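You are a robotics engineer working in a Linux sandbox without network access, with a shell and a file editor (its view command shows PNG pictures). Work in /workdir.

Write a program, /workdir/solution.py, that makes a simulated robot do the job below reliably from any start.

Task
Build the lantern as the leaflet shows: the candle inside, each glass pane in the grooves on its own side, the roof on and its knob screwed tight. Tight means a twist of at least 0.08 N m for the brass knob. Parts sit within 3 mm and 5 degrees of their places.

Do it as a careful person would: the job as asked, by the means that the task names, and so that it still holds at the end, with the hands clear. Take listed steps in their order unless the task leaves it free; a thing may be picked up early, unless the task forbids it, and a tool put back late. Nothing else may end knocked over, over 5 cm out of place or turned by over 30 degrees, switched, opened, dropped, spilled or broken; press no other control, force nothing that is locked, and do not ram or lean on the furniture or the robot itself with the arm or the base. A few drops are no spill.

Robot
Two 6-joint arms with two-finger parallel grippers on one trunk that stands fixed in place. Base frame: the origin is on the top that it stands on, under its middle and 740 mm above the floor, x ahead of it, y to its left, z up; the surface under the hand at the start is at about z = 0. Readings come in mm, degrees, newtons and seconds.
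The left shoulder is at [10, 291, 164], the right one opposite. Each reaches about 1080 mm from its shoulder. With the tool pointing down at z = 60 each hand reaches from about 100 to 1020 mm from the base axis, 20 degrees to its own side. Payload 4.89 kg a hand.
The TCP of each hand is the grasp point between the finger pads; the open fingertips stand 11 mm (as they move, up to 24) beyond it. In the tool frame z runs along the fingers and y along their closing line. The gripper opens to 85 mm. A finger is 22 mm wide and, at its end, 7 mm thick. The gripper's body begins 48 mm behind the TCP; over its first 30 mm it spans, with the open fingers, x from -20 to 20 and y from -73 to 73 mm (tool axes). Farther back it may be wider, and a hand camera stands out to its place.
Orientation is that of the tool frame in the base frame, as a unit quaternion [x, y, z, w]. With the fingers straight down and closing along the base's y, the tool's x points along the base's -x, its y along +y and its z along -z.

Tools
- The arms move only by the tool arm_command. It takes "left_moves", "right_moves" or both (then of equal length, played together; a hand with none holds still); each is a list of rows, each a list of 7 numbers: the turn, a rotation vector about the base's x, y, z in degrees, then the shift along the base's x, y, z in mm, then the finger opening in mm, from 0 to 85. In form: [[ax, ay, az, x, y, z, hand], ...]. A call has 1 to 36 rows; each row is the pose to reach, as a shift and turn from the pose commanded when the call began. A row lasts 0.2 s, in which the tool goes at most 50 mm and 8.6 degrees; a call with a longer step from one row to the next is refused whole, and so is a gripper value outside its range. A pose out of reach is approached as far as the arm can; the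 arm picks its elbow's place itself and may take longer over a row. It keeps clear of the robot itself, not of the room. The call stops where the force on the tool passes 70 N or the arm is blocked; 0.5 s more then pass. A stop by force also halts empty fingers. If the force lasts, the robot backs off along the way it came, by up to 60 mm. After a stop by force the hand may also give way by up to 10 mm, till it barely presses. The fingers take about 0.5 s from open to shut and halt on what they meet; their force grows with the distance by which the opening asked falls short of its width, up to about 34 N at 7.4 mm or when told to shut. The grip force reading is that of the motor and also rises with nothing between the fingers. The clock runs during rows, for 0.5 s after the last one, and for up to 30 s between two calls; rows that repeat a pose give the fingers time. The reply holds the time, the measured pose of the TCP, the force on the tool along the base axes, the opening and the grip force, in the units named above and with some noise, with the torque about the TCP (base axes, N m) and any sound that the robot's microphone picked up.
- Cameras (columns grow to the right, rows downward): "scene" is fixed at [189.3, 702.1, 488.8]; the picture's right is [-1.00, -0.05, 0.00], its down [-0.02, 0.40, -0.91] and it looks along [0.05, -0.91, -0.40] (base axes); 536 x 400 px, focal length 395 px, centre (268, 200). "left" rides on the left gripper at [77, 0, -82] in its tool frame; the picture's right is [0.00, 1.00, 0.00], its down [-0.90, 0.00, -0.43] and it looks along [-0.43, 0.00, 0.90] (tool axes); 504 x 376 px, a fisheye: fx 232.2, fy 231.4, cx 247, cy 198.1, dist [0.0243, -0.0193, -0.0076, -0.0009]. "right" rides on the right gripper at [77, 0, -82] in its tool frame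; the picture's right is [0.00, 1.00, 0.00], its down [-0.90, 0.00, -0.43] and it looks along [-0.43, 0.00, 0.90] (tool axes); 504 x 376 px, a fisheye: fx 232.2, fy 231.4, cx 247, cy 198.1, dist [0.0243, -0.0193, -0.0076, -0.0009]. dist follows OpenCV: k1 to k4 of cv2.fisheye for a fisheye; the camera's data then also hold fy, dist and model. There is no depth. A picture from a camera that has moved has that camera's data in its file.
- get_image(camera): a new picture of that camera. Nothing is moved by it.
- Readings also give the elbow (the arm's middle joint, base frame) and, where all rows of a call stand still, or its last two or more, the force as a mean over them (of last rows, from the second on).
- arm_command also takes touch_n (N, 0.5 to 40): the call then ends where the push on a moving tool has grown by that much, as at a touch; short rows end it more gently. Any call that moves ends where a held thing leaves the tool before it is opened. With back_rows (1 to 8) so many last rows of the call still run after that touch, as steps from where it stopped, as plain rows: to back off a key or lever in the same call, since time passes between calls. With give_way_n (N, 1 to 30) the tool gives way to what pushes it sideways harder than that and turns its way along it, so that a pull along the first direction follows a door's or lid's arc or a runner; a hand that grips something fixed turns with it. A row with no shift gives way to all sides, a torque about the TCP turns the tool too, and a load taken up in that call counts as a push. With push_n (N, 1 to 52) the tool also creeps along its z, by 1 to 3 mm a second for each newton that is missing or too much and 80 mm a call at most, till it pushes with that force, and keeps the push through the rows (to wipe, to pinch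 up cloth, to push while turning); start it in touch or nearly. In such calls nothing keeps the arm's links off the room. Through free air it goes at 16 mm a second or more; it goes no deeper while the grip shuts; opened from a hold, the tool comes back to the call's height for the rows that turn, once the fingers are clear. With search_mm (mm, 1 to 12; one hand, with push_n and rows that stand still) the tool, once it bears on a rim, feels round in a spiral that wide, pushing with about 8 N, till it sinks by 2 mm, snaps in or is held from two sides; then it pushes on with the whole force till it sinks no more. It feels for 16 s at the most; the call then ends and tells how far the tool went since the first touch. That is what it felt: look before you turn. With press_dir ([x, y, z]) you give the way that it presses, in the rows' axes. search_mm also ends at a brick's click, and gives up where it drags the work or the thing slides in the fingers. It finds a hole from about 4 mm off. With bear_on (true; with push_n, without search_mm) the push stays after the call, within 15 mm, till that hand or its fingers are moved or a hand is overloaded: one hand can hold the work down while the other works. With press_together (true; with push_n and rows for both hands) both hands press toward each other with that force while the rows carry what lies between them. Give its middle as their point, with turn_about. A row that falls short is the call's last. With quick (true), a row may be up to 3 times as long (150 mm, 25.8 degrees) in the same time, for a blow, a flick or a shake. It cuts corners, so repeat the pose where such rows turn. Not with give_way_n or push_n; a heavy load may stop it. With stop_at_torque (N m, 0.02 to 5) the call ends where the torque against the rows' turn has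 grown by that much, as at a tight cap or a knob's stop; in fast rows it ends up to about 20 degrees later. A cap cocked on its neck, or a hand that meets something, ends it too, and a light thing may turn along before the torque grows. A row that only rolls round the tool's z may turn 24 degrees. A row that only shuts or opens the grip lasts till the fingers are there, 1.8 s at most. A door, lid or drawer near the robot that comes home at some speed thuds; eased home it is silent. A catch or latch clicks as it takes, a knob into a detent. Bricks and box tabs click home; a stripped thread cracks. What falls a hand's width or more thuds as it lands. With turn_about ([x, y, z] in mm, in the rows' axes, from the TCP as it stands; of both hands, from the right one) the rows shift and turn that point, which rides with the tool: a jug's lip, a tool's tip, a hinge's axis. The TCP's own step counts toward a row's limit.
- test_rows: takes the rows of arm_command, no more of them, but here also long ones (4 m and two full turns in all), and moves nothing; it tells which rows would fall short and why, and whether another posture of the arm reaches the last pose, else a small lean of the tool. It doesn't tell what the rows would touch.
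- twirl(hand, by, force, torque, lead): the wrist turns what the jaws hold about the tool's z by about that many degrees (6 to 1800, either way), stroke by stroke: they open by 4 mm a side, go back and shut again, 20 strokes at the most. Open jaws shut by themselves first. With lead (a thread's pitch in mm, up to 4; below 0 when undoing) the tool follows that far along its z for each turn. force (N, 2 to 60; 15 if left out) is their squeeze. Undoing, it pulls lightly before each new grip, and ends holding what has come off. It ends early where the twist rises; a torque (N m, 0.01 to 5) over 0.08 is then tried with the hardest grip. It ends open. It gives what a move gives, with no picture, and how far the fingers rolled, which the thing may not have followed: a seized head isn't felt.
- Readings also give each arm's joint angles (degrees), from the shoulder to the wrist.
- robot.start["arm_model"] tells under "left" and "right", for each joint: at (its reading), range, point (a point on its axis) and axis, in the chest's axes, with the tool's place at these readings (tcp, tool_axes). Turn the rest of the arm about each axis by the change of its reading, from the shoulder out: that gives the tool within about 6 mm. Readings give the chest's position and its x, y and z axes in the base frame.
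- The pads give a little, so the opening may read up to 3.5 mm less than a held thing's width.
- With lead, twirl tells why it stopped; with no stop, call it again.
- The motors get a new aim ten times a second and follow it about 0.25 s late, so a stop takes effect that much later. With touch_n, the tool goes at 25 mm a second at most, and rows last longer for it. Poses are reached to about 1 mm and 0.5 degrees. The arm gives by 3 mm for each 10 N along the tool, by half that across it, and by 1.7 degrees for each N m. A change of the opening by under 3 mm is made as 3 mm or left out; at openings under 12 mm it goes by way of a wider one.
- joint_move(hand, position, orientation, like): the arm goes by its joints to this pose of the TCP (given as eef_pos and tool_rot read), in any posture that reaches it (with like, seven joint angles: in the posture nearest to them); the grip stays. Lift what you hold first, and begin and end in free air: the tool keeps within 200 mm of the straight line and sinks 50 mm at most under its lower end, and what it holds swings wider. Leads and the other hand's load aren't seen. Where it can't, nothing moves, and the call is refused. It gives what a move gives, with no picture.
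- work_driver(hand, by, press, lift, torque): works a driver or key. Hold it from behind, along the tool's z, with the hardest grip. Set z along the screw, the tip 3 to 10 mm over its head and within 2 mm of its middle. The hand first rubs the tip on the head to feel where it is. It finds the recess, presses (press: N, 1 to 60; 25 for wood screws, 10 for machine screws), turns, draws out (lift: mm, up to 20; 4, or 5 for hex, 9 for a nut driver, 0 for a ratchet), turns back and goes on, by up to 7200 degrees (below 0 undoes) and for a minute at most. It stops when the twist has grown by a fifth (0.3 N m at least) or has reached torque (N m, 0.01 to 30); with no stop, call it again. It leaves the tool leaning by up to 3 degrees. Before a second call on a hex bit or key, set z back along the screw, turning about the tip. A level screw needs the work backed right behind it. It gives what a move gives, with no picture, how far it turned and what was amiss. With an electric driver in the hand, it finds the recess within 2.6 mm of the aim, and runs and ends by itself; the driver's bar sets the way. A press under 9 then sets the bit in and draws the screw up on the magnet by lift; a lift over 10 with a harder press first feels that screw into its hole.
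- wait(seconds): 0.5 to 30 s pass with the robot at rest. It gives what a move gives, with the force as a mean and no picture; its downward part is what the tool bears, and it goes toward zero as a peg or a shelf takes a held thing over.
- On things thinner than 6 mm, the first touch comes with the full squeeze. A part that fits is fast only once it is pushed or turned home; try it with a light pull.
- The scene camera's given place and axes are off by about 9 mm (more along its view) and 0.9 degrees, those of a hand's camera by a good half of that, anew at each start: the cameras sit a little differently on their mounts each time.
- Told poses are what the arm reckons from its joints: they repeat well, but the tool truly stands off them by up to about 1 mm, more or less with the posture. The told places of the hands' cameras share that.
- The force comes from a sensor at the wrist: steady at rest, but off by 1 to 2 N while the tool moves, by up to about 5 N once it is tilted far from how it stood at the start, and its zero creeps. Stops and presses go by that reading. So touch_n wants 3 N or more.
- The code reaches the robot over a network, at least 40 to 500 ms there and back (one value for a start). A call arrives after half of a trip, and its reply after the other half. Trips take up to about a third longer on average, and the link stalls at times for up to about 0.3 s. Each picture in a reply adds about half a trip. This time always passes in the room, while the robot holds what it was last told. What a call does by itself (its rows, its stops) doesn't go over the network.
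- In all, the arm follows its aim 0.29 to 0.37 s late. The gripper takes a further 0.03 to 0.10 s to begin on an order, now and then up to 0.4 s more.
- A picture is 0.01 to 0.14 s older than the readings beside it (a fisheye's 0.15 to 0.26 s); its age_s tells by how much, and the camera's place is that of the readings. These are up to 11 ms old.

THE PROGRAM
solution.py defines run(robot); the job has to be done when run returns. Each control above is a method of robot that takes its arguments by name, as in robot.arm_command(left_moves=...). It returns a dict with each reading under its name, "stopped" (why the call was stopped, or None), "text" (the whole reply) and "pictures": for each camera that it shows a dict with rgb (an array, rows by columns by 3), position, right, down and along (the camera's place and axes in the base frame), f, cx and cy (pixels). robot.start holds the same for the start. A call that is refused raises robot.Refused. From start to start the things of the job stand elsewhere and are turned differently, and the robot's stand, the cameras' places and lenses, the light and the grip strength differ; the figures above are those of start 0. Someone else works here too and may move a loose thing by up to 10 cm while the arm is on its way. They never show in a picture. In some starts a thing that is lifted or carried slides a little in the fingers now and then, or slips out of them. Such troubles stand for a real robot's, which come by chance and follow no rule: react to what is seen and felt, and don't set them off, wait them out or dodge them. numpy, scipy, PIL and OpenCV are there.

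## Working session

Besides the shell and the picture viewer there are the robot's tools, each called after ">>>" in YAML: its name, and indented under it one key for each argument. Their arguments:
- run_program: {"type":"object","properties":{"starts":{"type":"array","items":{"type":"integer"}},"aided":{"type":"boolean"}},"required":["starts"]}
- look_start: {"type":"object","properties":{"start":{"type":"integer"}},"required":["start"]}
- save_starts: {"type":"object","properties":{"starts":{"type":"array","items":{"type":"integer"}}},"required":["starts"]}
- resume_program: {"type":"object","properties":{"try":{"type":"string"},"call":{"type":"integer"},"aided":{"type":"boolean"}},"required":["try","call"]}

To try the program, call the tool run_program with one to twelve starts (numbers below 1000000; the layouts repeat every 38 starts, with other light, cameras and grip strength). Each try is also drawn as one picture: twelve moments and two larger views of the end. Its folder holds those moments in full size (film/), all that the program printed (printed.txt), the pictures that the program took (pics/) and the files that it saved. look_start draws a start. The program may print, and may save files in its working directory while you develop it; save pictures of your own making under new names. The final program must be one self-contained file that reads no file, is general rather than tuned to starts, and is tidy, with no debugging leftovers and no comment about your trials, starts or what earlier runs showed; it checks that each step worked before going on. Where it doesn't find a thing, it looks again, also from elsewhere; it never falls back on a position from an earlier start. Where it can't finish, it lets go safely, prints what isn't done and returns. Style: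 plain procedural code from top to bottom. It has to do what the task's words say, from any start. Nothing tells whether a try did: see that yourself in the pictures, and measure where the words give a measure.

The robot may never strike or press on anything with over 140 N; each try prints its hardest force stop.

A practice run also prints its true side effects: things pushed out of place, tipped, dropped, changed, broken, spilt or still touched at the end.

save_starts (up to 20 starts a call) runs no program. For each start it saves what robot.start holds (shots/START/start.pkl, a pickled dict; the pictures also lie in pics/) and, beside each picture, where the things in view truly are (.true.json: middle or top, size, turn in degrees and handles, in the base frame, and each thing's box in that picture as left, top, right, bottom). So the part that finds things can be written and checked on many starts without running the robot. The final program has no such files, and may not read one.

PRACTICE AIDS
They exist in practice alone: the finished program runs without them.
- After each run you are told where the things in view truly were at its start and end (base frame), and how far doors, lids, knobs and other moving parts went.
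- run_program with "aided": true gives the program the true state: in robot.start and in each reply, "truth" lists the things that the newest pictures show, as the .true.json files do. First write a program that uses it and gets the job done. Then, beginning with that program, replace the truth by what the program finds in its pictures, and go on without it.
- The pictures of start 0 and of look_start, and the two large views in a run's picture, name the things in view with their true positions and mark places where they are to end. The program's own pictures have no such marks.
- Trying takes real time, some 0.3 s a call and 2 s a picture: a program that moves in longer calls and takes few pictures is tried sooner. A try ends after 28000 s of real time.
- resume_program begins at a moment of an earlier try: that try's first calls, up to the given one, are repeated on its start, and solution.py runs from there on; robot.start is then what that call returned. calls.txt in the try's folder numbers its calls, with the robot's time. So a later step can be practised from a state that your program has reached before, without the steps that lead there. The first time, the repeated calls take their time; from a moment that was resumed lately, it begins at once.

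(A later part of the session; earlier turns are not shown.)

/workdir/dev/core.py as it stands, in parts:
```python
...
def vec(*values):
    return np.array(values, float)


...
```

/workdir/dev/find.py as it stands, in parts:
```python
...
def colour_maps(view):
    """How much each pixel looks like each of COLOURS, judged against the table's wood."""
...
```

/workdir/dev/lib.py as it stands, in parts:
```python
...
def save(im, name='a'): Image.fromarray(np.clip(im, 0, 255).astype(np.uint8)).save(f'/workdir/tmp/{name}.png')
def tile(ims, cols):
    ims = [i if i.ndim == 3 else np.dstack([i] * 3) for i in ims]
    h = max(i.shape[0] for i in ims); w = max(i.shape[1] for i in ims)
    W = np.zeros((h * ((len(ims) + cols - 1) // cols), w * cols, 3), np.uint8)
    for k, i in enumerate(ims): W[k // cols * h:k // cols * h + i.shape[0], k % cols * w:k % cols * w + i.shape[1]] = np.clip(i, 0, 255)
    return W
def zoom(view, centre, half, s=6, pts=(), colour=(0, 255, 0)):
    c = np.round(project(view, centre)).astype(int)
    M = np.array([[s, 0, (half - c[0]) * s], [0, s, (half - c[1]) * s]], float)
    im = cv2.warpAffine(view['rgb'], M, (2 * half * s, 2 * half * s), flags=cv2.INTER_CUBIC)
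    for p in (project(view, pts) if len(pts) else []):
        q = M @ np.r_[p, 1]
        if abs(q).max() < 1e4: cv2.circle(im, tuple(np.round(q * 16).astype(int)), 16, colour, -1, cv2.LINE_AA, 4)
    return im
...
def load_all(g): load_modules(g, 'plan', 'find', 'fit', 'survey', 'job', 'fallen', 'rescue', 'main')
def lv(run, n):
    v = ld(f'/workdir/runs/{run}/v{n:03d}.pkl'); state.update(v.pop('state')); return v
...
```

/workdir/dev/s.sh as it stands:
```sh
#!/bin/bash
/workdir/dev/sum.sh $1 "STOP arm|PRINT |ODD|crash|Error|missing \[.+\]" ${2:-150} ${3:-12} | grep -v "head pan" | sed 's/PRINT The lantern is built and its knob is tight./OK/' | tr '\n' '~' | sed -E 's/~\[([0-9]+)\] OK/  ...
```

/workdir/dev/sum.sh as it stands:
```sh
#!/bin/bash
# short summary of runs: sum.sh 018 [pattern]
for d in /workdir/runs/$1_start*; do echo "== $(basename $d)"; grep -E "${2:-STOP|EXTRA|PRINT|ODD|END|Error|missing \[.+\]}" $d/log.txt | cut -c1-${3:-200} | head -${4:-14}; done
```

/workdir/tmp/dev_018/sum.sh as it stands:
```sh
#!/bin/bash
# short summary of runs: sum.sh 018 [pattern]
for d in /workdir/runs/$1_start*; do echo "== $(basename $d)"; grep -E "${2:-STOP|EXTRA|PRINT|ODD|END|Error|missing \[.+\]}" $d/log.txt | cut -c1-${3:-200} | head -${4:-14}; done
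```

>>> run_program:
  starts: [213,214,215,216,217,218,219,221,222,223,224,225]
  aided: true

```text
start 213: the program ran to its end; ended at 1194 s after 627 calls; force stops 0; side effects: none; picture: runs/061_start213/film.png
truly, at the start (base frame, mm): lantern base middle [222.0, -4.0, 15.0], turned 96.0 degrees; grooved post middle [421.0, -128.0, 71.0], turned 101.0 degrees; grooved post middle [430.0, -175.0, 71.0], turned -169.0 degrees; grooved post middle [439.0, -222.0, 71.0], turned 101.0 degrees; grooved post middle [449.0, -269.0, 71.0], turned -169.0 degrees; battery candle middle [338.0, -8.0, 17.0], turned -139.0 degrees; glass pane middle [256.0, 173.0, 60.0], turned -103.0 degrees; glass pane middle [428.0, 206.0, 60.0], turned -85.0 degrees; glass pane middle [281.0, 284.0, 60.0], turned -103.0 degrees; glass pane middle [440.0, 92.0, 60.0], turned -85.0 degrees; copper roof middle [145.0, -178.0, 32.0], turned -33.0 degrees; brass knob middle [107.0, 124.0, 13.0], turned -16.0 degrees; lantern leaflet middle [605.0, -101.0, 133.0], turned -91.0 degrees; post holder middle [435.0, -199.0, 11.0], turned -79.0 degrees; pane holder middle [434.0, 149.0, 10.0], turned -85.0 degrees
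truly, at the end (base frame, mm): lantern base middle [221.0, -3.0, 15.0], turned 96.0 degrees; grooved post middle [271.0, -43.0, 69.0], turned 96.0 degrees; grooved post middle [182.0, -53.0, 69.0], turned 7.0 degrees; copper roof middle [221.0, -3.0, 157.0], turned 97.0 degrees; brass knob middle [221.0, -3.0, 191.0], turned -8.0 degrees

start 214: the program ran to its end; ended at 997 s after 543 calls; force stops 0; side effects: none; picture: runs/061_start214/film.png
truly, at the start (base frame, mm): lantern base middle [255.0, -22.0, 15.0], turned 39.0 degrees; grooved post middle [394.0, -143.0, 71.0], turned 94.0 degrees; grooved post middle [397.0, -191.0, 71.0], turned -176.0 degrees; grooved post middle [400.0, -238.0, 71.0], turned 94.0 degrees; grooved post middle [403.0, -286.0, 71.0], turned -176.0 degrees; battery candle middle [396.0, 11.0, 17.0], turned 34.0 degrees; glass pane middle [132.0, 157.0, 60.0], turned -115.0 degrees; glass pane middle [403.0, 250.0, 60.0], turned -89.0 degrees; glass pane middle [181.0, 260.0, 60.0], turned -115.0 degrees; glass pane middle [407.0, 136.0, 60.0], turned -89.0 degrees; copper roof middle [257.0, -306.0, 32.0], turned -54.0 degrees; brass knob middle [397.0, -81.0, 13.0], turned 179.0 degrees; post holder middle [398.0, -214.0, 11.0], turned -86.0 degrees; lantern leaflet middle [594.0, 16.0, 133.0], turned -96.0 degrees; pane holder middle [405.0, 193.0, 10.0], turned -89.0 degrees
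truly, at the end (base frame, mm): lantern base middle [255.0, -22.0, 15.0], turned 34.0 degrees; grooved post middle [243.0, -85.0, 69.0], turned 34.0 degrees; grooved post middle [318.0, -34.0, 69.0], turned 124.0 degrees; grooved post middle [193.0, -9.0, 69.0], turned -55.0 degrees; glass pane middle [281.0, -59.0, 76.0], turned -146.0 degrees; glass pane middle [218.0, -47.0, 76.0], turned 124.0 degrees; copper roof middle [256.0, -22.0, 157.0], turned -56.0 degrees; brass knob middle [256.0, -22.0, 191.0], turned 34.0 degrees

start 215: the program ran to its end; ended at 1005 s after 535 calls; force stops 0; side effects: none; picture: runs/061_start215/film.png
truly, at the start (base frame, mm): lantern base middle [140.0, 59.0, 15.0], turned 92.0 degrees; grooved post middle [390.0, -136.0, 71.0], turned 89.0 degrees; grooved post middle [390.0, -184.0, 71.0], turned 179.0 degrees; grooved post middle [389.0, -232.0, 71.0], turned 89.0 degrees; grooved post middle [388.0, -280.0, 71.0], turned 179.0 degrees; battery candle middle [181.0, -78.0, 17.0], turned -46.0 degrees; glass pane middle [165.0, 225.0, 60.0], turned -129.0 degrees; glass pane middle [367.0, 332.0, 60.0], turned -60.0 degrees; glass pane middle [236.0, 314.0, 60.0], turned -129.0 degrees; glass pane middle [427.0, 235.0, 60.0], turned -60.0 degrees; copper roof middle [66.0, -204.0, 32.0], turned -86.0 degrees; brass knob middle [389.0, 1.0, 13.0], turned 72.0 degrees; lantern leaflet middle [631.0, 76.0, 133.0], turned -88.0 degrees; post holder middle [389.0, -208.0, 11.0], turned -91.0 degrees; pane holder middle [397.0, 284.0, 10.0], turned -60.0 degrees
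truly, at the end (base frame, mm): lantern base middle [140.0, 59.0, 15.0], turned 92.0 degrees; grooved post middle [183.0, 105.0, 69.0], turned -178.0 degrees; grooved post middle [186.0, 15.0, 69.0], turned 93.0 degrees; grooved post middle [93.0, 102.0, 69.0], turned -88.0 degrees; grooved post middle [96.0, 12.0, 69.0], turned 2.0 degrees; battery candle middle [139.0, 58.0, 39.0], turned -44.0 degrees; glass pane middle [141.0, 13.0, 76.0], turned 2.0 degrees; glass pane middle [185.0, 60.0, 76.0], turned -88.0 degrees; glass pane middle [138.0, 103.0, 76.0], turned 3.0 degrees; glass pane middle [95.0, 56.0, 76.0], turned -88.0 degrees; copper roof middle [140.0, 58.0, 157.0], turned 3.0 degrees; brass knob middle [140.0, 58.0, 191.0], turned 76.0 degrees

start 216: the program ran to its end; ended at 1270 s after 634 calls; force stops 0; side effects: none; picture: runs/061_start216/film.png
truly, at the start (base frame, mm): lantern base middle [326.0, -20.0, 15.0], turned -165.0 degrees; grooved post middle [381.0, -143.0, 71.0], turned 99.0 degrees; grooved post middle [388.0, -191.0, 71.0], turned -171.0 degrees; grooved post middle [396.0, -238.0, 71.0], turned 99.0 degrees; grooved post middle [404.0, -285.0, 71.0], turned -171.0 degrees; battery candle middle [264.0, -141.0, 17.0], turned -93.0 degrees; glass pane middle [145.0, 193.0, 60.0], turned -114.0 degrees; glass pane middle [332.0, 307.0, 60.0], turned -103.0 degrees; glass pane middle [191.0, 297.0, 60.0], turned -114.0 degrees; glass pane middle [309.0, 195.0, 60.0], turned -103.0 degrees; copper roof middle [142.0, -8.0, 32.0], turned 95.0 degrees; brass knob middle [564.0, -196.0, 13.0], turned -9.0 degrees; lantern leaflet middle [611.0, 62.0, 133.0], turned -77.0 degrees; post holder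 middle [392.0, -214.0, 11.0], turned -81.0 degrees; pane holder middle [320.0, 251.0, 10.0], turned -103.0 degrees
truly, at the end (base frame, mm): lantern base middle [326.0, -20.0, 15.0], turned -171.0 degrees; grooved post middle [288.0, -72.0, 69.0], turned 9.0 degrees; grooved post middle [377.0, -58.0, 69.0], turned 99.0 degrees; grooved post middle [275.0, 17.0, 69.0], turned -80.0 degrees; glass pane middle [333.0, -65.0, 76.0], turned -171.0 degrees; glass pane middle [281.0, -27.0, 76.0], turned 99.0 degrees; copper roof middle [326.0, -20.0, 157.0], turned 100.0 degrees; brass knob middle [326.0, -20.0, 191.0], turned -57.0 degrees

start 217: the program ran to its end; ended at 1013 s after 548 calls; force stops 0; side effects: none; picture: runs/061_start217/film.png
truly, at the start (base frame, mm): lantern base middle [398.0, 82.0, 15.0], turned 99.0 degrees; grooved post middle [379.0, -39.0, 71.0], turned 109.0 degrees; grooved post middle [394.0, -84.0, 71.0], turned -161.0 degrees; grooved post middle [410.0, -129.0, 71.0], turned 109.0 degrees; grooved post middle [426.0, -175.0, 71.0], turned -161.0 degrees; battery candle middle [171.0, 83.0, 17.0], turned -27.0 degrees; glass pane middle [233.0, 212.0, 60.0], turned -85.0 degrees; glass pane middle [382.0, 339.0, 60.0], turned -93.0 degrees; glass pane middle [223.0, 326.0, 60.0], turned -85.0 degrees; glass pane middle [378.0, 225.0, 60.0], turned -93.0 degrees; copper roof middle [210.0, -223.0, 32.0], turned 76.0 degrees; brass knob middle [107.0, 41.0, 13.0], turned -94.0 degrees; lantern leaflet middle [599.0, 65.0, 133.0], turned -88.0 degrees; post holder middle [402.0, -107.0, 11.0], turned -71.0 degrees; pane holder middle [380.0, 282.0, 10.0], turned -93.0 degrees
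truly, at the end (base frame, mm): lantern base middle [397.0, 82.0, 15.0], turned 90.0 degrees; grooved post middle [442.0, 37.0, 69.0], turned 91.0 degrees; grooved post middle [353.0, 128.0, 69.0], turned -89.0 degrees; grooved post middle [443.0, 127.0, 69.0], turned -180.0 degrees; grooved post middle [352.0, 38.0, 69.0], turned 0.0 degrees; battery candle middle [397.0, 82.0, 39.0], turned -28.0 degrees; glass pane middle [398.0, 37.0, 76.0], turned 0.0 degrees; glass pane middle [443.0, 82.0, 76.0], turned 90.0 degrees; glass pane middle [397.0, 128.0, 76.0], turned 0.0 degrees; glass pane middle [352.0, 83.0, 76.0], turned 90.0 degrees; copper roof middle [397.0, 83.0, 157.0], turned -179.0 degrees; brass knob middle [397.0, 83.0, 191.0], turned 90.0 degrees

start 218: the program ran to its end; ended at 1227 s after 571 calls; force stops 0; side effects: none; picture: runs/061_start218/film.png
truly, at the start (base frame, mm): lantern base middle [319.0, -15.0, 15.0], turned -1.0 degrees; grooved post middle [339.0, -141.0, 71.0], turned 102.0 degrees; grooved post middle [349.0, -188.0, 71.0], turned -168.0 degrees; grooved post middle [359.0, -235.0, 71.0], turned 102.0 degrees; grooved post middle [370.0, -282.0, 71.0], turned -168.0 degrees; battery candle middle [277.0, 123.0, 17.0], turned 23.0 degrees; glass pane middle [243.0, 233.0, 60.0], turned -85.0 degrees; glass pane middle [351.0, 310.0, 60.0], turned -88.0 degrees; glass pane middle [233.0, 346.0, 60.0], turned -85.0 degrees; glass pane middle [358.0, 196.0, 60.0], turned -88.0 degrees; copper roof middle [181.0, -247.0, 32.0], turned -143.0 degrees; lantern leaflet middle [538.0, 76.0, 133.0], turned -89.0 degrees; pane holder middle [355.0, 253.0, 10.0], turned -88.0 degrees; post holder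 middle [354.0, -212.0, 11.0], turned -78.0 degrees; pane holder middle [237.0, 289.0, 10.0], turned -85.0 degrees
truly, at the end (base frame, mm): lantern base middle [320.0, -15.0, 15.0], turned -9.0 degrees; grooved post middle [357.0, -67.0, 69.0], turned 81.0 degrees; grooved post middle [282.0, 37.0, 69.0], turned -99.0 degrees; grooved post middle [268.0, -52.0, 69.0], turned -9.0 degrees; glass pane middle [275.0, -8.0, 76.0], turned 81.0 degrees; glass pane middle [312.0, -60.0, 76.0], turned 171.0 degrees; copper roof middle [320.0, -15.0, 157.0], turned -99.0 degrees; brass knob middle [320.0, -15.0, 191.0], turned 16.0 degrees

start 219: the program ran to its end; ended at 1019 s after 536 calls; force stops 0; side effects: none; picture: runs/061_start219/film.png
truly, at the start (base frame, mm): lantern base middle [325.0, -51.0, 15.0], turned -73.0 degrees; grooved post middle [340.0, -204.0, 71.0], turned 92.0 degrees; grooved post middle [342.0, -251.0, 71.0], turned -178.0 degrees; grooved post middle [344.0, -299.0, 71.0], turned 92.0 degrees; grooved post middle [346.0, -347.0, 71.0], turned -178.0 degrees; battery candle middle [174.0, -185.0, 17.0], turned 109.0 degrees; glass pane middle [212.0, 174.0, 60.0], turned -85.0 degrees; glass pane middle [337.0, 292.0, 60.0], turned -85.0 degrees; glass pane middle [201.0, 288.0, 60.0], turned -85.0 degrees; glass pane middle [349.0, 178.0, 60.0], turned -85.0 degrees; copper roof middle [135.0, -75.0, 32.0], turned -169.0 degrees; brass knob middle [113.0, 170.0, 13.0], turned -105.0 degrees; post holder middle [343.0, -275.0, 11.0], turned -88.0 degrees; lantern leaflet middle [566.0, 20.0, 133.0], turned -102.0 degrees; pane holder middle [343.0, 235.0, 10.0], turned -85.0 degrees
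truly, at the end (base frame, mm): lantern base middle [325.0, -51.0, 15.0], turned -80.0 degrees; grooved post middle [361.0, 1.0, 69.0], turned -169.0 degrees; grooved post middle [377.0, -88.0, 69.0], turned 101.0 degrees; grooved post middle [288.0, -104.0, 69.0], turned 10.0 degrees; grooved post middle [272.0, -15.0, 69.0], turned -80.0 degrees; battery candle middle [325.0, -52.0, 39.0], turned 120.0 degrees; glass pane middle [333.0, -96.0, 76.0], turned 11.0 degrees; glass pane middle [369.0, -43.0, 76.0], turned 100.0 degrees; glass pane middle [316.0, -7.0, 76.0], turned 11.0 degrees; glass pane middle [280.0, -60.0, 76.0], turned 100.0 degrees; copper roof middle [324.0, -51.0, 157.0], turned -79.0 degrees; brass knob middle [324.0, -51.0, 191.0], turned -91.0 degrees

start 221: the program ran to its end; ended at 956 s after 527 calls; force stops 0; side effects: none; picture: runs/061_start221/film.png
truly, at the start (base frame, mm): lantern base middle [180.0, 137.0, 15.0], turned 170.0 degrees; grooved post middle [370.0, -81.0, 71.0], turned 106.0 degrees; grooved post middle [382.0, -127.0, 71.0], turned -164.0 degrees; grooved post middle [395.0, -173.0, 71.0], turned 106.0 degrees; grooved post middle [408.0, -220.0, 71.0], turned -164.0 degrees; battery candle middle [251.0, -18.0, 17.0], turned -118.0 degrees; glass pane middle [248.0, 314.0, 60.0], turned -89.0 degrees; glass pane middle [382.0, 392.0, 60.0], turned -112.0 degrees; glass pane middle [246.0, 428.0, 60.0], turned -89.0 degrees; glass pane middle [341.0, 285.0, 60.0], turned -112.0 degrees; copper roof middle [169.0, -218.0, 32.0], turned 24.0 degrees; brass knob middle [370.0, 193.0, 13.0], turned -44.0 degrees; lantern leaflet middle [626.0, 25.0, 133.0], turned -102.0 degrees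; post holder middle [389.0, -150.0, 11.0], turned -74.0 degrees; picture slat middle [415.0, 885.0, 54.0], turned -90.0 degrees; picture slat middle [415.0, 937.0, 54.0], turned -90.0 degrees
truly, at the end (base frame, mm): lantern base middle [179.0, 137.0, 15.0], turned 160.0 degrees; grooved post middle [122.0, 110.0, 69.0], turned -21.0 degrees; grooved post middle [206.0, 79.0, 69.0], turned 70.0 degrees; glass pane middle [164.0, 95.0, 76.0], turned 160.0 degrees; copper roof middle [179.0, 137.0, 157.0], turned -19.0 degrees; brass knob middle [179.0, 137.0, 191.0], turned -27.0 degrees

start 222: the program ran to its end; ended at 1239 s after 534 calls; force stops 0; side effects: none; picture: runs/061_start222/film.png
truly, at the start (base frame, mm): lantern base middle [169.0, 48.0, 15.0], turned -131.0 degrees; grooved post middle [384.0, -113.0, 71.0], turned 90.0 degrees; grooved post middle [384.0, -161.0, 71.0], turned -180.0 degrees; grooved post middle [384.0, -209.0, 71.0], turned 90.0 degrees; grooved post middle [385.0, -257.0, 71.0], turned -180.0 degrees; battery candle middle [399.0, 60.0, 17.0], turned 86.0 degrees; glass pane middle [209.0, 297.0, 60.0], turned -109.0 degrees; glass pane middle [367.0, 374.0, 60.0], turned -64.0 degrees; glass pane middle [247.0, 405.0, 60.0], turned -109.0 degrees; glass pane middle [420.0, 274.0, 60.0], turned -64.0 degrees; copper roof middle [208.0, -136.0, 32.0], turned -124.0 degrees; brass knob middle [228.0, -262.0, 13.0], turned -51.0 degrees; lantern leaflet middle [620.0, 161.0, 133.0], turned -95.0 degrees; pane holder middle [393.0, 324.0, 10.0], turned -64.0 degrees; post holder middle [384.0, -185.0, 11.0], turned -90.0 degrees; pane holder middle [227.0, 351.0, 10.0], turned -109.0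 degrees
truly, at the end (base frame, mm): lantern base middle [169.0, 48.0, 15.0], turned -141.0 degrees; grooved post middle [162.0, -15.0, 69.0], turned 39.0 degrees; grooved post middle [106.0, 55.0, 69.0], turned -51.0 degrees; glass pane middle [134.0, 20.0, 76.0], turned 129.0 degrees; copper roof middle [169.0, 48.0, 157.0], turned -140.0 degrees; brass knob middle [169.0, 48.0, 191.0], turned -4.0 degrees

start 223: the program ran to its end; ended at 1312 s after 567 calls; force stops 0; side effects: none; picture: runs/061_start223/film.png
truly, at the start (base frame, mm): lantern base middle [173.0, 125.0, 15.0], turned 157.0 degrees; grooved post middle [289.0, -77.0, 71.0], turned 89.0 degrees; grooved post middle [288.0, -125.0, 71.0], turned 179.0 degrees; grooved post middle [287.0, -173.0, 71.0], turned 89.0 degrees; grooved post middle [286.0, -221.0, 71.0], turned 179.0 degrees; battery candle middle [373.0, -189.0, 17.0], turned -176.0 degrees; glass pane middle [208.0, 297.0, 60.0], turned -81.0 degrees; glass pane middle [372.0, 296.0, 60.0], turned -86.0 degrees; glass pane middle [191.0, 410.0, 60.0], turned -81.0 degrees; glass pane middle [383.0, 182.0, 60.0], turned -86.0 degrees; copper roof middle [155.0, -71.0, 32.0], turned -20.0 degrees; brass knob middle [285.0, 24.0, 13.0], turned 63.0 degrees; lantern leaflet middle [556.0, 175.0, 133.0], turned -88.0 degrees; pane holder middle [377.0, 239.0, 10.0], turned -86.0 degrees; post holder middle [287.0, -149.0, 11.0], turned -91.0 degrees
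truly, at the end (base frame, mm): lantern base middle [174.0, 125.0, 15.0], turned 156.0 degrees; grooved post middle [115.0, 101.0, 69.0], turned -24.0 degrees; grooved post middle [197.0, 65.0, 69.0], turned 67.0 degrees; grooved post middle [233.0, 148.0, 69.0], turned 156.0 degrees; grooved post middle [151.0, 184.0, 69.0], turned -113.0 degrees; battery candle middle [173.0, 124.0, 39.0], turned 130.0 degrees; glass pane middle [215.0, 106.0, 76.0], turned 66.0 degrees; glass pane middle [192.0, 166.0, 76.0], turned 157.0 degrees; glass pane middle [132.0, 142.0, 76.0], turned -113.0 degrees; glass pane middle [156.0, 83.0, 76.0], turned 157.0 degrees; copper roof middle [174.0, 125.0, 157.0], turned 67.0 degrees; brass knob middle [174.0, 125.0, 191.0], turned 15.0 degrees

start 224: the program ran to its end; ended at 1021 s after 557 calls; force stops 0; side effects: none; picture: runs/061_start224/film.png
truly, at the start (base frame, mm): lantern base middle [419.0, -158.0, 15.0], turned 179.0 degrees; grooved post middle [363.0, -263.0, 71.0], turned 91.0 degrees; grooved post middle [364.0, -311.0, 71.0], turned -179.0 degrees; grooved post middle [365.0, -359.0, 71.0], turned 91.0 degrees; grooved post middle [366.0, -407.0, 71.0], turned -179.0 degrees; battery candle middle [259.0, -531.0, 17.0], turned -38.0 degrees; glass pane middle [112.0, 19.0, 60.0], turned -98.0 degrees; glass pane middle [238.0, 94.0, 60.0], turned -63.0 degrees; glass pane middle [128.0, 132.0, 60.0], turned -98.0 degrees; glass pane middle [293.0, -6.0, 60.0], turned -63.0 degrees; copper roof middle [244.0, -286.0, 32.0], turned 88.0 degrees; brass knob middle [182.0, -147.0, 13.0], turned -17.0 degrees; lantern leaflet middle [632.0, -114.0, 133.0], turned -82.0 degrees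; post holder middle [364.0, -335.0, 11.0], turned -89.0 degrees; pane holder middle [265.0, 44.0, 10.0], turned -63.0 degrees
truly, at the end (base frame, mm): lantern base middle [419.0, -158.0, 15.0], turned 170.0 degrees; grooved post middle [367.0, -195.0, 69.0], turned -10.0 degrees; grooved post middle [382.0, -106.0, 69.0], turned -99.0 degrees; grooved post middle [471.0, -121.0, 69.0], turned 170.0 degrees; glass pane middle [427.0, -113.0, 76.0], turned 170.0 degrees; glass pane middle [374.0, -150.0, 76.0], turned -100.0 degrees; copper roof middle [419.0, -158.0, 157.0], turned 81.0 degrees; brass knob middle [419.0, -158.0, 191.0], turned 8.0 degrees

start 225: the program ran to its end; ended at 1015 s after 532 calls; force stops 0; side effects: none; picture: runs/061_start225/film.png
truly, at the start (base frame, mm): lantern base middle [398.0, -132.0, 15.0], turned -163.0 degrees; grooved post middle [446.0, -306.0, 71.0], turned 78.0 degrees; grooved post middle [436.0, -353.0, 71.0], turned 168.0 degrees; grooved post middle [427.0, -400.0, 71.0], turned 78.0 degrees; grooved post middle [417.0, -447.0, 71.0], turned 168.0 degrees; battery candle middle [237.0, -97.0, 17.0], turned 146.0 degrees; glass pane middle [169.0, 36.0, 60.0], turned -73.0 degrees; glass pane middle [348.0, 135.0, 60.0], turned -109.0 degrees; glass pane middle [137.0, 145.0, 60.0], turned -73.0 degrees; glass pane middle [313.0, 27.0, 60.0], turned -109.0 degrees; copper roof middle [259.0, -460.0, 32.0], turned 58.0 degrees; brass knob middle [246.0, -318.0, 13.0], turned 167.0 degrees; lantern leaflet middle [617.0, -56.0, 133.0], turned -90.0 degrees; post holder middle [432.0, -377.0, 11.0], turned -102.0 degrees; pane holder middle [331.0, 81.0, 10.0], turned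 -109.0 degrees
truly, at the end (base frame, mm): lantern base middle [397.0, -132.0, 15.0], turned -167.0 degrees; grooved post middle [430.0, -78.0, 69.0], turned -166.0 degrees; grooved post middle [364.0, -186.0, 69.0], turned 14.0 degrees; grooved post middle [343.0, -99.0, 69.0], turned -77.0 degrees; glass pane middle [386.0, -88.0, 76.0], turned 14.0 degrees; glass pane middle [353.0, -143.0, 76.0], turned 103.0 degrees; copper roof middle [397.0, -132.0, 157.0], turned 14.0 degrees; brass knob middle [397.0, -132.0, 191.0], turned -172.0 degrees
```

```bash
cd /workdir; dev/s.sh 061 170 16; for d in runs/061_*; do echo $d $(grep -c peck $d/log.txt) $(grep -c SOUND $d/log.txt); done | tr '\n' ';'
```

```text
== 061_start213
[244] STOP arm_command stopped in row 15 (left hand): the held thing left the tool; the commanded pose is now the measured one
[244] PRINT At the post 4: the left arm stopped: stopped in row 15 (left hand): the held thing left the tool; the commanded pose is now the measured one.
[262]   ODD {'name': 'grooved post', 'centre': [328.0, -218.0, 8.0], 'size': [16.0, 16.0, 130.0], 'yaw': 15.0, 'tilt': 90, 'foot_top_z': [0.0, 16.0]}
[280]   ODD {'name': 'grooved post', 'centre': [328.0, -218.0, 8.0], 'size': [16.0, 16.0, 130.0], 'yaw': 15.0, 'tilt': 90, 'foot_top_z': [0.0, 16.0]}
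[280] missing ['post 4'] OK@627
== 061_start214 OK@543
== 061_start215 OK@535
== 061_start216
[462] STOP arm_command stopped in row 6 (right hand): the held thing left the tool; the commanded pose is now the measured one
[462] PRINT At the roof: the right arm stopped: stopped in row 6 (right hand): the held thing left the tool; the commanded pose is now the measured one. OK@634
== 061_start217 OK@548
== 061_start218
[68] missing ['green'] OK@571
== 061_start219 OK@536
== 061_start221 OK@527
== 061_start222 OK@534
== 061_start223
[68] missing ['post 1', 'green'] OK@567
== 061_start224 OK@557
== 061_start225 OK@532
runs/061_start213 12 1;runs/061_start214 11 0;runs/061_start215 11 0;runs/061_start216 12 2;runs/061_start217 11 1;runs/061_start218 11 0;runs/061_start219 11 1;runs/061_start221 11 0;runs/061_start222 11 0;runs/061_start223 11 1;runs/061_start224 14 0;runs/061_start225 11 0;
```

```bash
cd /workdir; for s in 218 223; do grep -E "found|missing|cal" runs/061_start$s/log.txt | cut -c1-150 | grep -vE "roof|knob|candle|base"; done; for n in red yellow green blue "post ." knob candle roof base; do echo -n "$n: "; cat runs/0{55,56,59,60,61}_*/log.txt | grep -E "^\[[0-9]{2}\] +found $n score" | awk '{for(i=1;i<NF;i++)if($i=="score")print $(i+1)}' | sort -n | head -8 | tr '\n' ' '; echo; done
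```

```text
[18] cal [ 2.15  1.31 13.21  0.12  0.63 -0.14  0.18  0.9  -0.09 -0.22  0.09  0.05] 532
[34] cal [-2.48 -2.28 -0.55 -0.14  0.33  0.23  0.12  0.32  0.29 -0.11  0.15  0.02] 627
[68]   found red score 0.50 moved 2.9 q0.68 [241.15 232.64   6.  ] y95.39 l[1.89 0.27] | err [-0.1 -0.1 -0. ] yaw 0.4 tilt 2
[68]   found yellow score 0.71 moved 3.8 q0.68 [351.03 308.32   6.  ] y91.76 l[-1.42 -0.01] | err [-1.3 -1.7 -0. ] yaw -0.2 tilt 2
[68]   found green score 0.41 moved 5.2 q0.16 [254.8 342.9   6. ] y60.23 l[ 1.97 -1.11] | err [23.7 -4.1 -0. ] yaw -34.8 tilt 2
[68]   found green score 0.41 moved 15.4 q0.21 [257.98 272.7    6.  ] y124.95 l[1.92 1.35] | err [16.8 41.  -0. ] yaw 29.9 tilt 2
[68]   found green score 0.40 moved 14.8 q0.21 [212.21 277.67   6.  ] y52.73 l[ 0.69 -0.51] | err [-30.1  44.2  -0. ] yaw -42.3 tilt 2
[68]   found blue score 0.72 moved 5.8 q0.84 [355.89 195.92   6.  ] y91.70 l[2.14 0.14] | err [-0.1  0.1 -0. ] yaw -0.3 tilt 2
[68]   found post 4 score 0.86 moved 6.0 q0.87 [ 369.13 -282.09    6.  ] y12.56 l[0. 0.] | err [-0.9 -0.1  0. ] yaw 0.6 tilt 0
[68]   found post 4 score 0.86 moved 5.7 q0.64 [ 369.76 -282.53    0.  ] y12.27 l[0. 0.] | err [-0.2 -0.5 -6. ] yaw 0.3 tilt 0
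[68]   found post 4 score 0.86 moved 5.9 q0.70 [ 369.43 -282.26   22.  ] y11.63 l[0. 0.] | err [-0.6 -0.3 16. ] yaw -0.4 tilt 0
[68]   found post 3 score 0.77 moved 5.9 q0.77 [ 338.77 -141.24    6.  ] y12.29 l[0. 0.] | err [-0.2 -0.2  0. ] yaw 0.3 tilt 0
[68]   found post 3 score 0.77 moved 5.8 q0.56 [ 338.7  -141.16    0.  ] y8.01 l[0. 0.] | err [-0.3 -0.2 -6. ] yaw -4.0 tilt 0
[68]   found post 3 score 0.77 moved 5.6 q0.55 [ 338.17 -141.14   22.  ] y4.02 l[0. 0.] | err [-0.8 -0.1 16. ] yaw -8.0 tilt 0
[68]   found post 2 score 0.74 moved 8.0 q0.73 [ 359.63 -234.66    6.  ] y21.75 l[0. 0.] | err [0.6 0.3 0. ] yaw 9.7 tilt 0
[68]   found post 2 score 0.74 moved 8.0 q0.67 [ 359.87 -234.85    0.  ] y19.18 l[0. 0.] | err [ 0.9  0.1 -6. ] yaw 7.2 tilt 0
[68]   found post 2 score 0.74 moved 7.8 q0.57 [ 359.55 -234.44   22.  ] y22.50 l[0. 0.] | err [ 0.5  0.6 16. ] yaw 10.5 tilt 0
[68]   found post 1 score 0.73 moved 4.2 q0.71 [ 348.51 -188.2     6.  ] y13.86 l[0. 0.] | err [-0.5 -0.2  0. ] yaw 1.9 tilt 0
[68]   found post 1 score 0.73 moved 4.4 q0.47 [ 349.16 -188.2     0.  ] y11.71 l[0. 0.] | err [ 0.2 -0.2 -6. ] yaw -0.3 tilt 0
[68]   found post 1 score 0.73 moved 4.7 q0.45 [ 349.57 -188.45   22.  ] y30.11 l[0. 0.] | err [ 0.6 -0.5 16. ] yaw 18.1 tilt 0
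[68] missing ['green']
[104]   found red score 0.53 moved 4.4 q0.66 [241.29 232.55   6.  ] y95.26 l[1.86 0.17] | err [ 0.  -0.3 -0. ] yaw 0.3 tilt 2
[104]   found yellow score 0.73 moved 3.8 q0.71 [350.84 308.34   6.  ] y91.77 l[-1.4  -0.08] | err [-1.5 -1.7 -0. ] yaw -0.2 tilt 2
[104]   found green score 0.48 moved 0.6 q0.81 [232.01 347.37   6.  ] y95.19 l[1.34 0.12] | err [ 0.3  1.5 -0. ] yaw 0.2 tilt 2
[104]   found blue score 0.74 moved 4.5 q0.89 [355.55 195.85   6.  ] y91.84 l[2.42 0.17] | err [-0.2  0.  -0. ] yaw -0.2 tilt 2
[104]   found post 4 score 0.87 moved 2.2 q0.94 [ 369.24 -282.17    6.  ] y11.89 l[0. 0.] | err [-0.8 -0.2  0. ] yaw -0.1 tilt 0
[104]   found post 4 score 0.87 moved 2.3 q0.82 [ 369.79 -282.54    0.  ] y12.21 l[0. 0.] | err [-0.2 -0.5 -6. ] yaw 0.2 tilt 0
[104]   found post 4 score 0.87 moved 2.3 q0.67 [ 369.56 -282.32   22.  ] y11.95 l[0. 0.] | err [-0.4 -0.3 16. ] yaw -0.1 tilt 0
[104]   found post 3 score 0.78 moved 5.9 q0.77 [ 338.77 -141.24    6.  ] y12.29 l[0. 0.] | err [-0.2 -0.2  0. ] yaw 0.3 tilt 0
[104]   found post 3 score 0.78 moved 5.9 q0.65 [ 338.83 -141.2     0.  ] y9.00 l[0. 0.] | err [-0.2 -0.2 -6. ] yaw -3.0 tilt 0
[104]   found post 3 score 0.78 moved 5.6 q0.55 [ 338.17 -141.14   22.  ] y4.02 l[0. 0.] | err [-0.8 -0.1 16. ] yaw -8.0 tilt 0
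[104]   found post 2 score 0.77 moved 7.3 q0.40 [ 353.76 -239.13    6.  ] y46.31 l[0. 0.] | err [-5.2 -4.1 -0. ] yaw 34.3 tilt 0
[104]   found post 2 score 0.77 moved 8.0 q0.42 [ 353.4  -239.84    0.  ] y52.01 l[0. 0.] | err [-5.6 -4.8 -6. ] yaw 40.0 tilt 0
[104]   found post 2 score 0.77 moved 8.2 q0.37 [ 353.51 -240.11   22.  ] y-31.32 l[0. 0.] | err [-5.5 -5.1 16. ] yaw -43.3 tilt 0
[104]   found post 2 score 0.75 moved 4.2 q0.71 [ 348.51 -188.2     6.  ] y13.86 l[0. 0.] | err [-0.5 -0.2  0. ] yaw 1.9 tilt 0
[104]   found post 2 score 0.75 moved 4.5 q0.50 [ 349.23 -188.32    0.  ] y11.97 l[0. 0.] | err [ 0.2 -0.3 -6. ] yaw -0.0 tilt 0
[104]   found post 2 score 0.75 moved 4.7 q0.45 [ 349.57 -188.45   22.  ] y30.11 l[0. 0.] | err [ 0.6 -0.5 16. ] yaw 18.1 tilt 0
[104]   found post 1 score 0.77 moved 8.8 q0.62 [ 360.32 -234.79    6.  ] y16.27 l[0. 0.] | err [ 1.3  0.2 -0. ] yaw 4.3 tilt 0
[104]   found post 1 score 0.77 moved 6.1 q0.37 [ 354.23 -237.66    0.  ] y39.34 l[0. 0.] | err [-4.8 -2.7 -6. ] yaw 27.3 tilt 0
[104]   found post 1 score 0.77 moved 8.2 q0.37 [ 353.51 -240.11   22.  ] y-31.26 l[0. 0.] | err [-5.5 -5.1 16. ] yaw -43.3 tilt 0
[104] missing []
[139]   found post 1 score 0.57 moved 1.0 q0.95 [ 359.47 -235.35    6.  ] y14.03 l[0. 0.] | err [ 0.5 -0.3 -0. ] yaw 2.0 tilt 0
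[179]   found post 2 score 0.57 moved 1.8 q0.95 [ 350.23 -187.85    6.  ] y14.18 l[0. 0.] | err [ 1.2  0.2 -0. ] yaw 2.2 tilt 0
[220]   found post 3 score 0.57 moved 1.2 q0.98 [ 338.97 -140.02    6.  ] y13.17 l[0. 0.] | err [-0.  1.  0.] yaw 1.2 tilt 0
[261]   found post 4 score 0.57 moved 1.3 q0.90 [ 369.97 -281.04    6.  ] y14.81 l[0. 0.] | err [-0.  1.  0.] yaw 2.8 tilt 0
[297]   found red score 0.57 moved 1.6 q0.90 [242.88 232.86   5.95] y94.72 l[0.86 0.08] | err [ 0.7 -0.1 -0.1] yaw -0.3 tilt 2
[339]   found yellow score 0.57 moved 1.4 q0.78 [351.51 309.62   6.02] y91.79 l[-2.44 -0.17] | err [-1.8 -0.5 -0. ] yaw -0.2 tilt 2
[383]   found green score 0.57 moved 3.9 q0.84 [235.66 345.92   5.92] y94.94 l[-1.03 -0.22] | err [ 1.7 -0.3 -0.1] yaw -0.1 tilt 0
[425]   found blue score 0.57 moved 3.0 q0.86 [352.63 195.42   6.12] y92.30 l[4.25 0.33] | err [-0.4 -0.3 -0. ] yaw 0.3 tilt 3
[18] cal [-1.67  2.15 -2.81 -0.35 -0.67 -0.35  0.47  0.64  0.36 -0.12  0.    0.02] 363
[34] cal [ 0.82  0.79 -2.5  -0.33  0.3  -0.54  0.38  0.08 -0.24 -0.31  0.15 -0.03] 589
[68]   found red score 0.43 moved 2.8 q0.75 [207.09 297.36   6.  ] y98.99 l[1.25 0.21] | err [ 0.3  0.6 -0. ] yaw -0.0 tilt 2
[68]   found yellow score 0.76 moved 9.0 q0.76 [370.85 291.05   6.  ] y93.60 l[-1.5  -0.11] | err [-2.6 -5.1 -0. ] yaw -0.4 tilt 2
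[68]   found green score 0.32 moved 13.3 q0.17 [184.02 341.39   6.  ] y62.83 l[-2.63  1.4 ] | err [-26.5  45.7  -0.1] yaw -36.2 tilt 2
[68]   found green score 0.31 moved 4.2 q0.14 [167.25 398.69   6.  ] y145.00 l[-0.99 -1.52] | err [-24.7 -12.7  -0. ] yaw -44.0 tilt 2
[68]   found green score 0.31 moved 10.4 q0.22 [206.66 412.65   6.  ] y72.78 l[-0.4   0.17] | err [15.3  2.8 -0. ] yaw -26.2 tilt 2
[68]   found blue score 0.74 moved 4.7 q0.86 [379.78 181.88   6.  ] y93.82 l[2.6  0.06] | err [-0.8 -0.1 -0.1] yaw -0.2 tilt 2
[68]   found post 4 score 0.83 moved 4.4 q0.70 [ 286.89 -220.31    6.  ] y-4.27 l[0. 0.] | err [0.9 0.7 0. ] yaw -3.3 tilt 0
[68]   found post 4 score 0.83 moved 4.5 q0.53 [ 286.89 -220.38    0.  ] y-4.66 l[0. 0.] | err [ 0.9  0.6 -6. ] yaw -3.7 tilt 0
[68]   found post 4 score 0.83 moved 4.5 q0.49 [ 286.89 -220.41   22.  ] y-4.74 l[0. 0.] | err [ 0.9  0.6 16. ] yaw -3.7 tilt 0
[68]   found post 3 score 0.78 moved 4.5 q0.80 [288.85 -76.4    6.  ] y-1.65 l[0. 0.] | err [-0.2  0.6  0. ] yaw -0.6 tilt 0
[68]   found post 3 score 0.78 moved 4.6 q0.59 [288.95 -76.53   0.  ] y-2.18 l[0. 0.] | err [-0.1  0.5 -6. ] yaw -1.2 tilt 0
[68]   found post 3 score 0.78 moved 4.6 q0.55 [288.86 -76.49  22.  ] y0.81 l[0. 0.] | err [-0.1  0.5 16. ] yaw 1.8 tilt 0
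[68]   found post 2 score 0.71 moved 4.6 q0.55 [ 287.91 -172.56    6.  ] y1.64 l[0. 0.] | err [0.9 0.4 0. ] yaw 2.6 tilt 0
[68]   found post 2 score 0.71 moved 5.6 q0.45 [ 288.06 -173.64    0.  ] y10.43 l[0. 0.] | err [ 1.1 -0.6 -6. ] yaw 11.4 tilt 0
[68]   found post 2 score 0.71 moved 5.9 q0.38 [ 288.28 -173.87   22.  ] y12.66 l[0. 0.] | err [ 1.3 -0.9 16. ] yaw 13.7 tilt 0
[68]   found post 1 score 0.68 moved 3.5 q0.25 [ 280.85 -133.45    6.  ] y-27.76 l[0. 0.] | err [-7.1 -8.4 -0. ] yaw -26.8 tilt 0
[68]   found post 1 score 0.68 moved 3.5 q0.26 [ 280.79 -133.41    0.  ] y-28.43 l[0. 0.] | err [-7.2 -8.4 -6. ] yaw -27.4 tilt 0
[68]   found post 1 score 0.68 moved 3.6 q0.25 [ 280.79 -133.61   22.  ] y-29.10 l[0. 0.] | err [-7.2 -8.6 16. ] yaw -28.1 tilt 0
[68] missing ['post 1', 'green']
[104]   found red score 0.46 moved 3.0 q0.68 [207.22 297.1    6.  ] y98.90 l[1.31 0.22] | err [ 0.4  0.3 -0. ] yaw -0.1 tilt 2
[104]   found yellow score 0.77 moved 4.0 q0.59 [369.72 292.73   6.  ] y93.94 l[-0.97 -0.08] | err [-3.2 -3.3 -0. ] yaw -0.1 tilt 2
[104]   found green score 0.34 moved 1.3 q0.71 [190.76 407.72   6.  ] y98.58 l[0.93 0.15] | err [ 0.6 -2.1 -0. ] yaw -0.4 tilt 2
[104]   found blue score 0.76 moved 5.0 q0.87 [379.6  181.58   6.  ] y93.69 l[2.71 0.21] | err [-0.9 -0.2 -0.1] yaw -0.3 tilt 2
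[104]   found post 4 score 0.82 moved 1.2 q0.70 [ 286.86 -220.29    6.  ] y-3.00 l[0. 0.] | err [0.9 0.7 0. ] yaw -2.0 tilt 0
[104]   found post 4 score 0.82 moved 1.2 q0.60 [ 286.9  -220.38    0.  ] y-4.61 l[0. 0.] | err [ 0.9  0.6 -6. ] yaw -3.6 tilt 0
[104]   found post 4 score 0.82 moved 1.1 q0.49 [ 286.9  -220.13   22.  ] y-0.23 l[0. 0.] | err [ 0.9  0.9 16. ] yaw 0.8 tilt 0
[104]   found post 3 score 0.78 moved 4.5 q0.80 [288.85 -76.4    6.  ] y-1.65 l[0. 0.] | err [-0.2  0.6  0. ] yaw -0.6 tilt 0
[104]   found post 3 score 0.78 moved 4.6 q0.69 [288.93 -76.55   0.  ] y0.14 l[0. 0.] | err [-0.1  0.4 -6. ] yaw 1.1 tilt 0
[104]   found post 3 score 0.78 moved 4.6 q0.55 [288.86 -76.49  22.  ] y0.81 l[0. 0.] | err [-0.1  0.5 16. ] yaw 1.8 tilt 0
[104]   found post 2 score 0.71 moved 6.0 q0.55 [ 287.91 -172.55    6.  ] y1.58 l[0. 0.] | err [0.9 0.4 0. ] yaw 2.6 tilt 0
[104]   found post 2 score 0.71 moved 6.4 q0.49 [ 288.13 -172.89    0.  ] y3.90 l[0. 0.] | err [ 1.1  0.1 -6. ] yaw 4.9 tilt 0
[104]   found post 2 score 0.71 moved 6.5 q0.36 [ 288.16 -172.99   22.  ] y5.07 l[0. 0.] | err [ 1.2  0.  16. ] yaw 6.1 tilt 0
[104]   found post 1 score 0.71 moved 5.5 q0.63 [ 288.01 -124.22    6.  ] y-0.29 l[0. 0.] | err [0.  0.8 0. ] yaw 0.7 tilt 0
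[104]   found post 1 score 0.71 moved 6.1 q0.51 [ 289.25 -124.96    0.  ] y12.65 l[0. 0.] | err [ 1.2  0.  -6. ] yaw 13.6 tilt 0
[104]   found post 1 score 0.71 moved 5.9 q0.43 [ 289.21 -125.23   22.  ] y14.26 l[0. 0.] | err [ 1.2 -0.2 16. ] yaw 15.3 tilt 0
[104] missing []
[145]   found post 1 score 0.62 moved 1.9 q0.93 [ 286.4  -125.29    6.  ] y-1.26 l[0. 0.] | err [-1.6 -0.3 -0. ] yaw -0.3 tilt 0
[185]   found post 2 score 0.62 moved 0.6 q0.97 [ 287.34 -172.51    6.  ] y0.14 l[0. 0.] | err [ 0.3  0.5 -0. ] yaw 1.1 tilt 0
[225]   found post 3 score 0.62 moved 1.0 q0.96 [288.1  -75.77   6.  ] y-0.91 l[0. 0.] | err [-0.9  1.2 -0. ] yaw 0.1 tilt 0
[275]   found post 4 score 0.62 moved 0.3 q0.97 [ 286.58 -220.44    6.  ] y-0.57 l[0. 0.] | err [0.6 0.6 0. ] yaw 0.4 tilt 0
[311]   found red score 0.62 moved 1.5 q0.75 [208.67 296.87   5.97] y98.67 l[0.84 0.14] | err [ 1.5  0.  -0. ] yaw -0.3 tilt 2
[349]   found yellow score 0.62 moved 4.5 q0.67 [371.78 296.71   6.04] y93.98 l[-2.31 -0.24] | err [-2.4  0.5 -0. ] yaw -0.0 tilt 2
[391]   found green score 0.62 moved 2.1 q0.79 [191.46 409.74   5.98] y99.39 l[1.87 0.35] | err [ 0.2  0.1 -0. ] yaw 0.4 tilt 3
[433]   found blue score 0.62 moved 2.8 q0.90 [376.91 182.3    6.12] y94.63 l[4.28 0.32] | err [-0.1  0.6 -0. ] yaw 0.6 tilt 3
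red: 0.39 0.40 0.41 0.41 0.42 0.42 0.43 0.45 
yellow: 0.38 0.43 0.43 0.45 0.49 0.50 0.50 0.50 
green: 0.28 0.29 0.30 0.31 0.31 0.32 0.35 0.37 
blue: 0.46 0.51 0.52 0.53 0.53 0.54 0.55 0.58 
post .: 0.68 0.68 0.68 0.70 0.70 0.70 0.71 0.71 
knob: 0.55 0.56 0.62 0.62 0.63 0.64 0.64 0.65 
candle: 0.55 0.56 0.62 0.62 0.64 0.65 0.67 0.68 
roof: 0.85 0.86 0.86 0.86 0.87 0.88 0.89 0.90 
base: 0.74 0.75 0.75 0.76 0.76 0.76 0.76 0.76 
```

```bash
cd /workdir/dev; grep -h FIND ../runs/061_start218/log.txt ../runs/061_start223/log.txt; cat > z.py <<'E'
from lib import *
load_all(globals())
ims=[]
for run,c in (('061_start218',(233,346,60)),('061_start223',(191,410,60))):
    for n in (15,16,17,18):
        v=lv(run,n); a=zoom(v,vec(*c),90,2)
        m=colour_maps(v); g={**v,'rgb':(np.dstack([m[...,0],m[...,2],m[...,3]])*255).astype(np.uint8)}
        ims.append(np.r_[a,zoom(g,vec(*c),90,2)])
save(tile(ims,4))
E
PYTHONPATH=.:$PYTHONPATH python z.py
```

```text
[68] FIND [1, 2, 3, 4, 5, 6, 7, 8, 9, 10, 11, 12, 13, 14, 15, 16, 17, 18]
[104] FIND [1, 2, 3, 4, 5, 6, 7, 8, 9, 10, 11, 12, 13, 14, 15, 16, 17, 18, 19, 20, 21, 22, 23, 24, 25, 26]
[68] FIND [1, 2, 3, 4, 5, 6, 7, 8, 9, 10, 11, 12, 13, 14, 15, 16, 17, 18]
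[104] FIND [1, 2, 3, 4, 5, 6, 7, 8, 9, 10, 11, 12, 13, 14, 15, 16, 17, 18, 19, 20, 21, 22, 23, 24, 25, 26]
```

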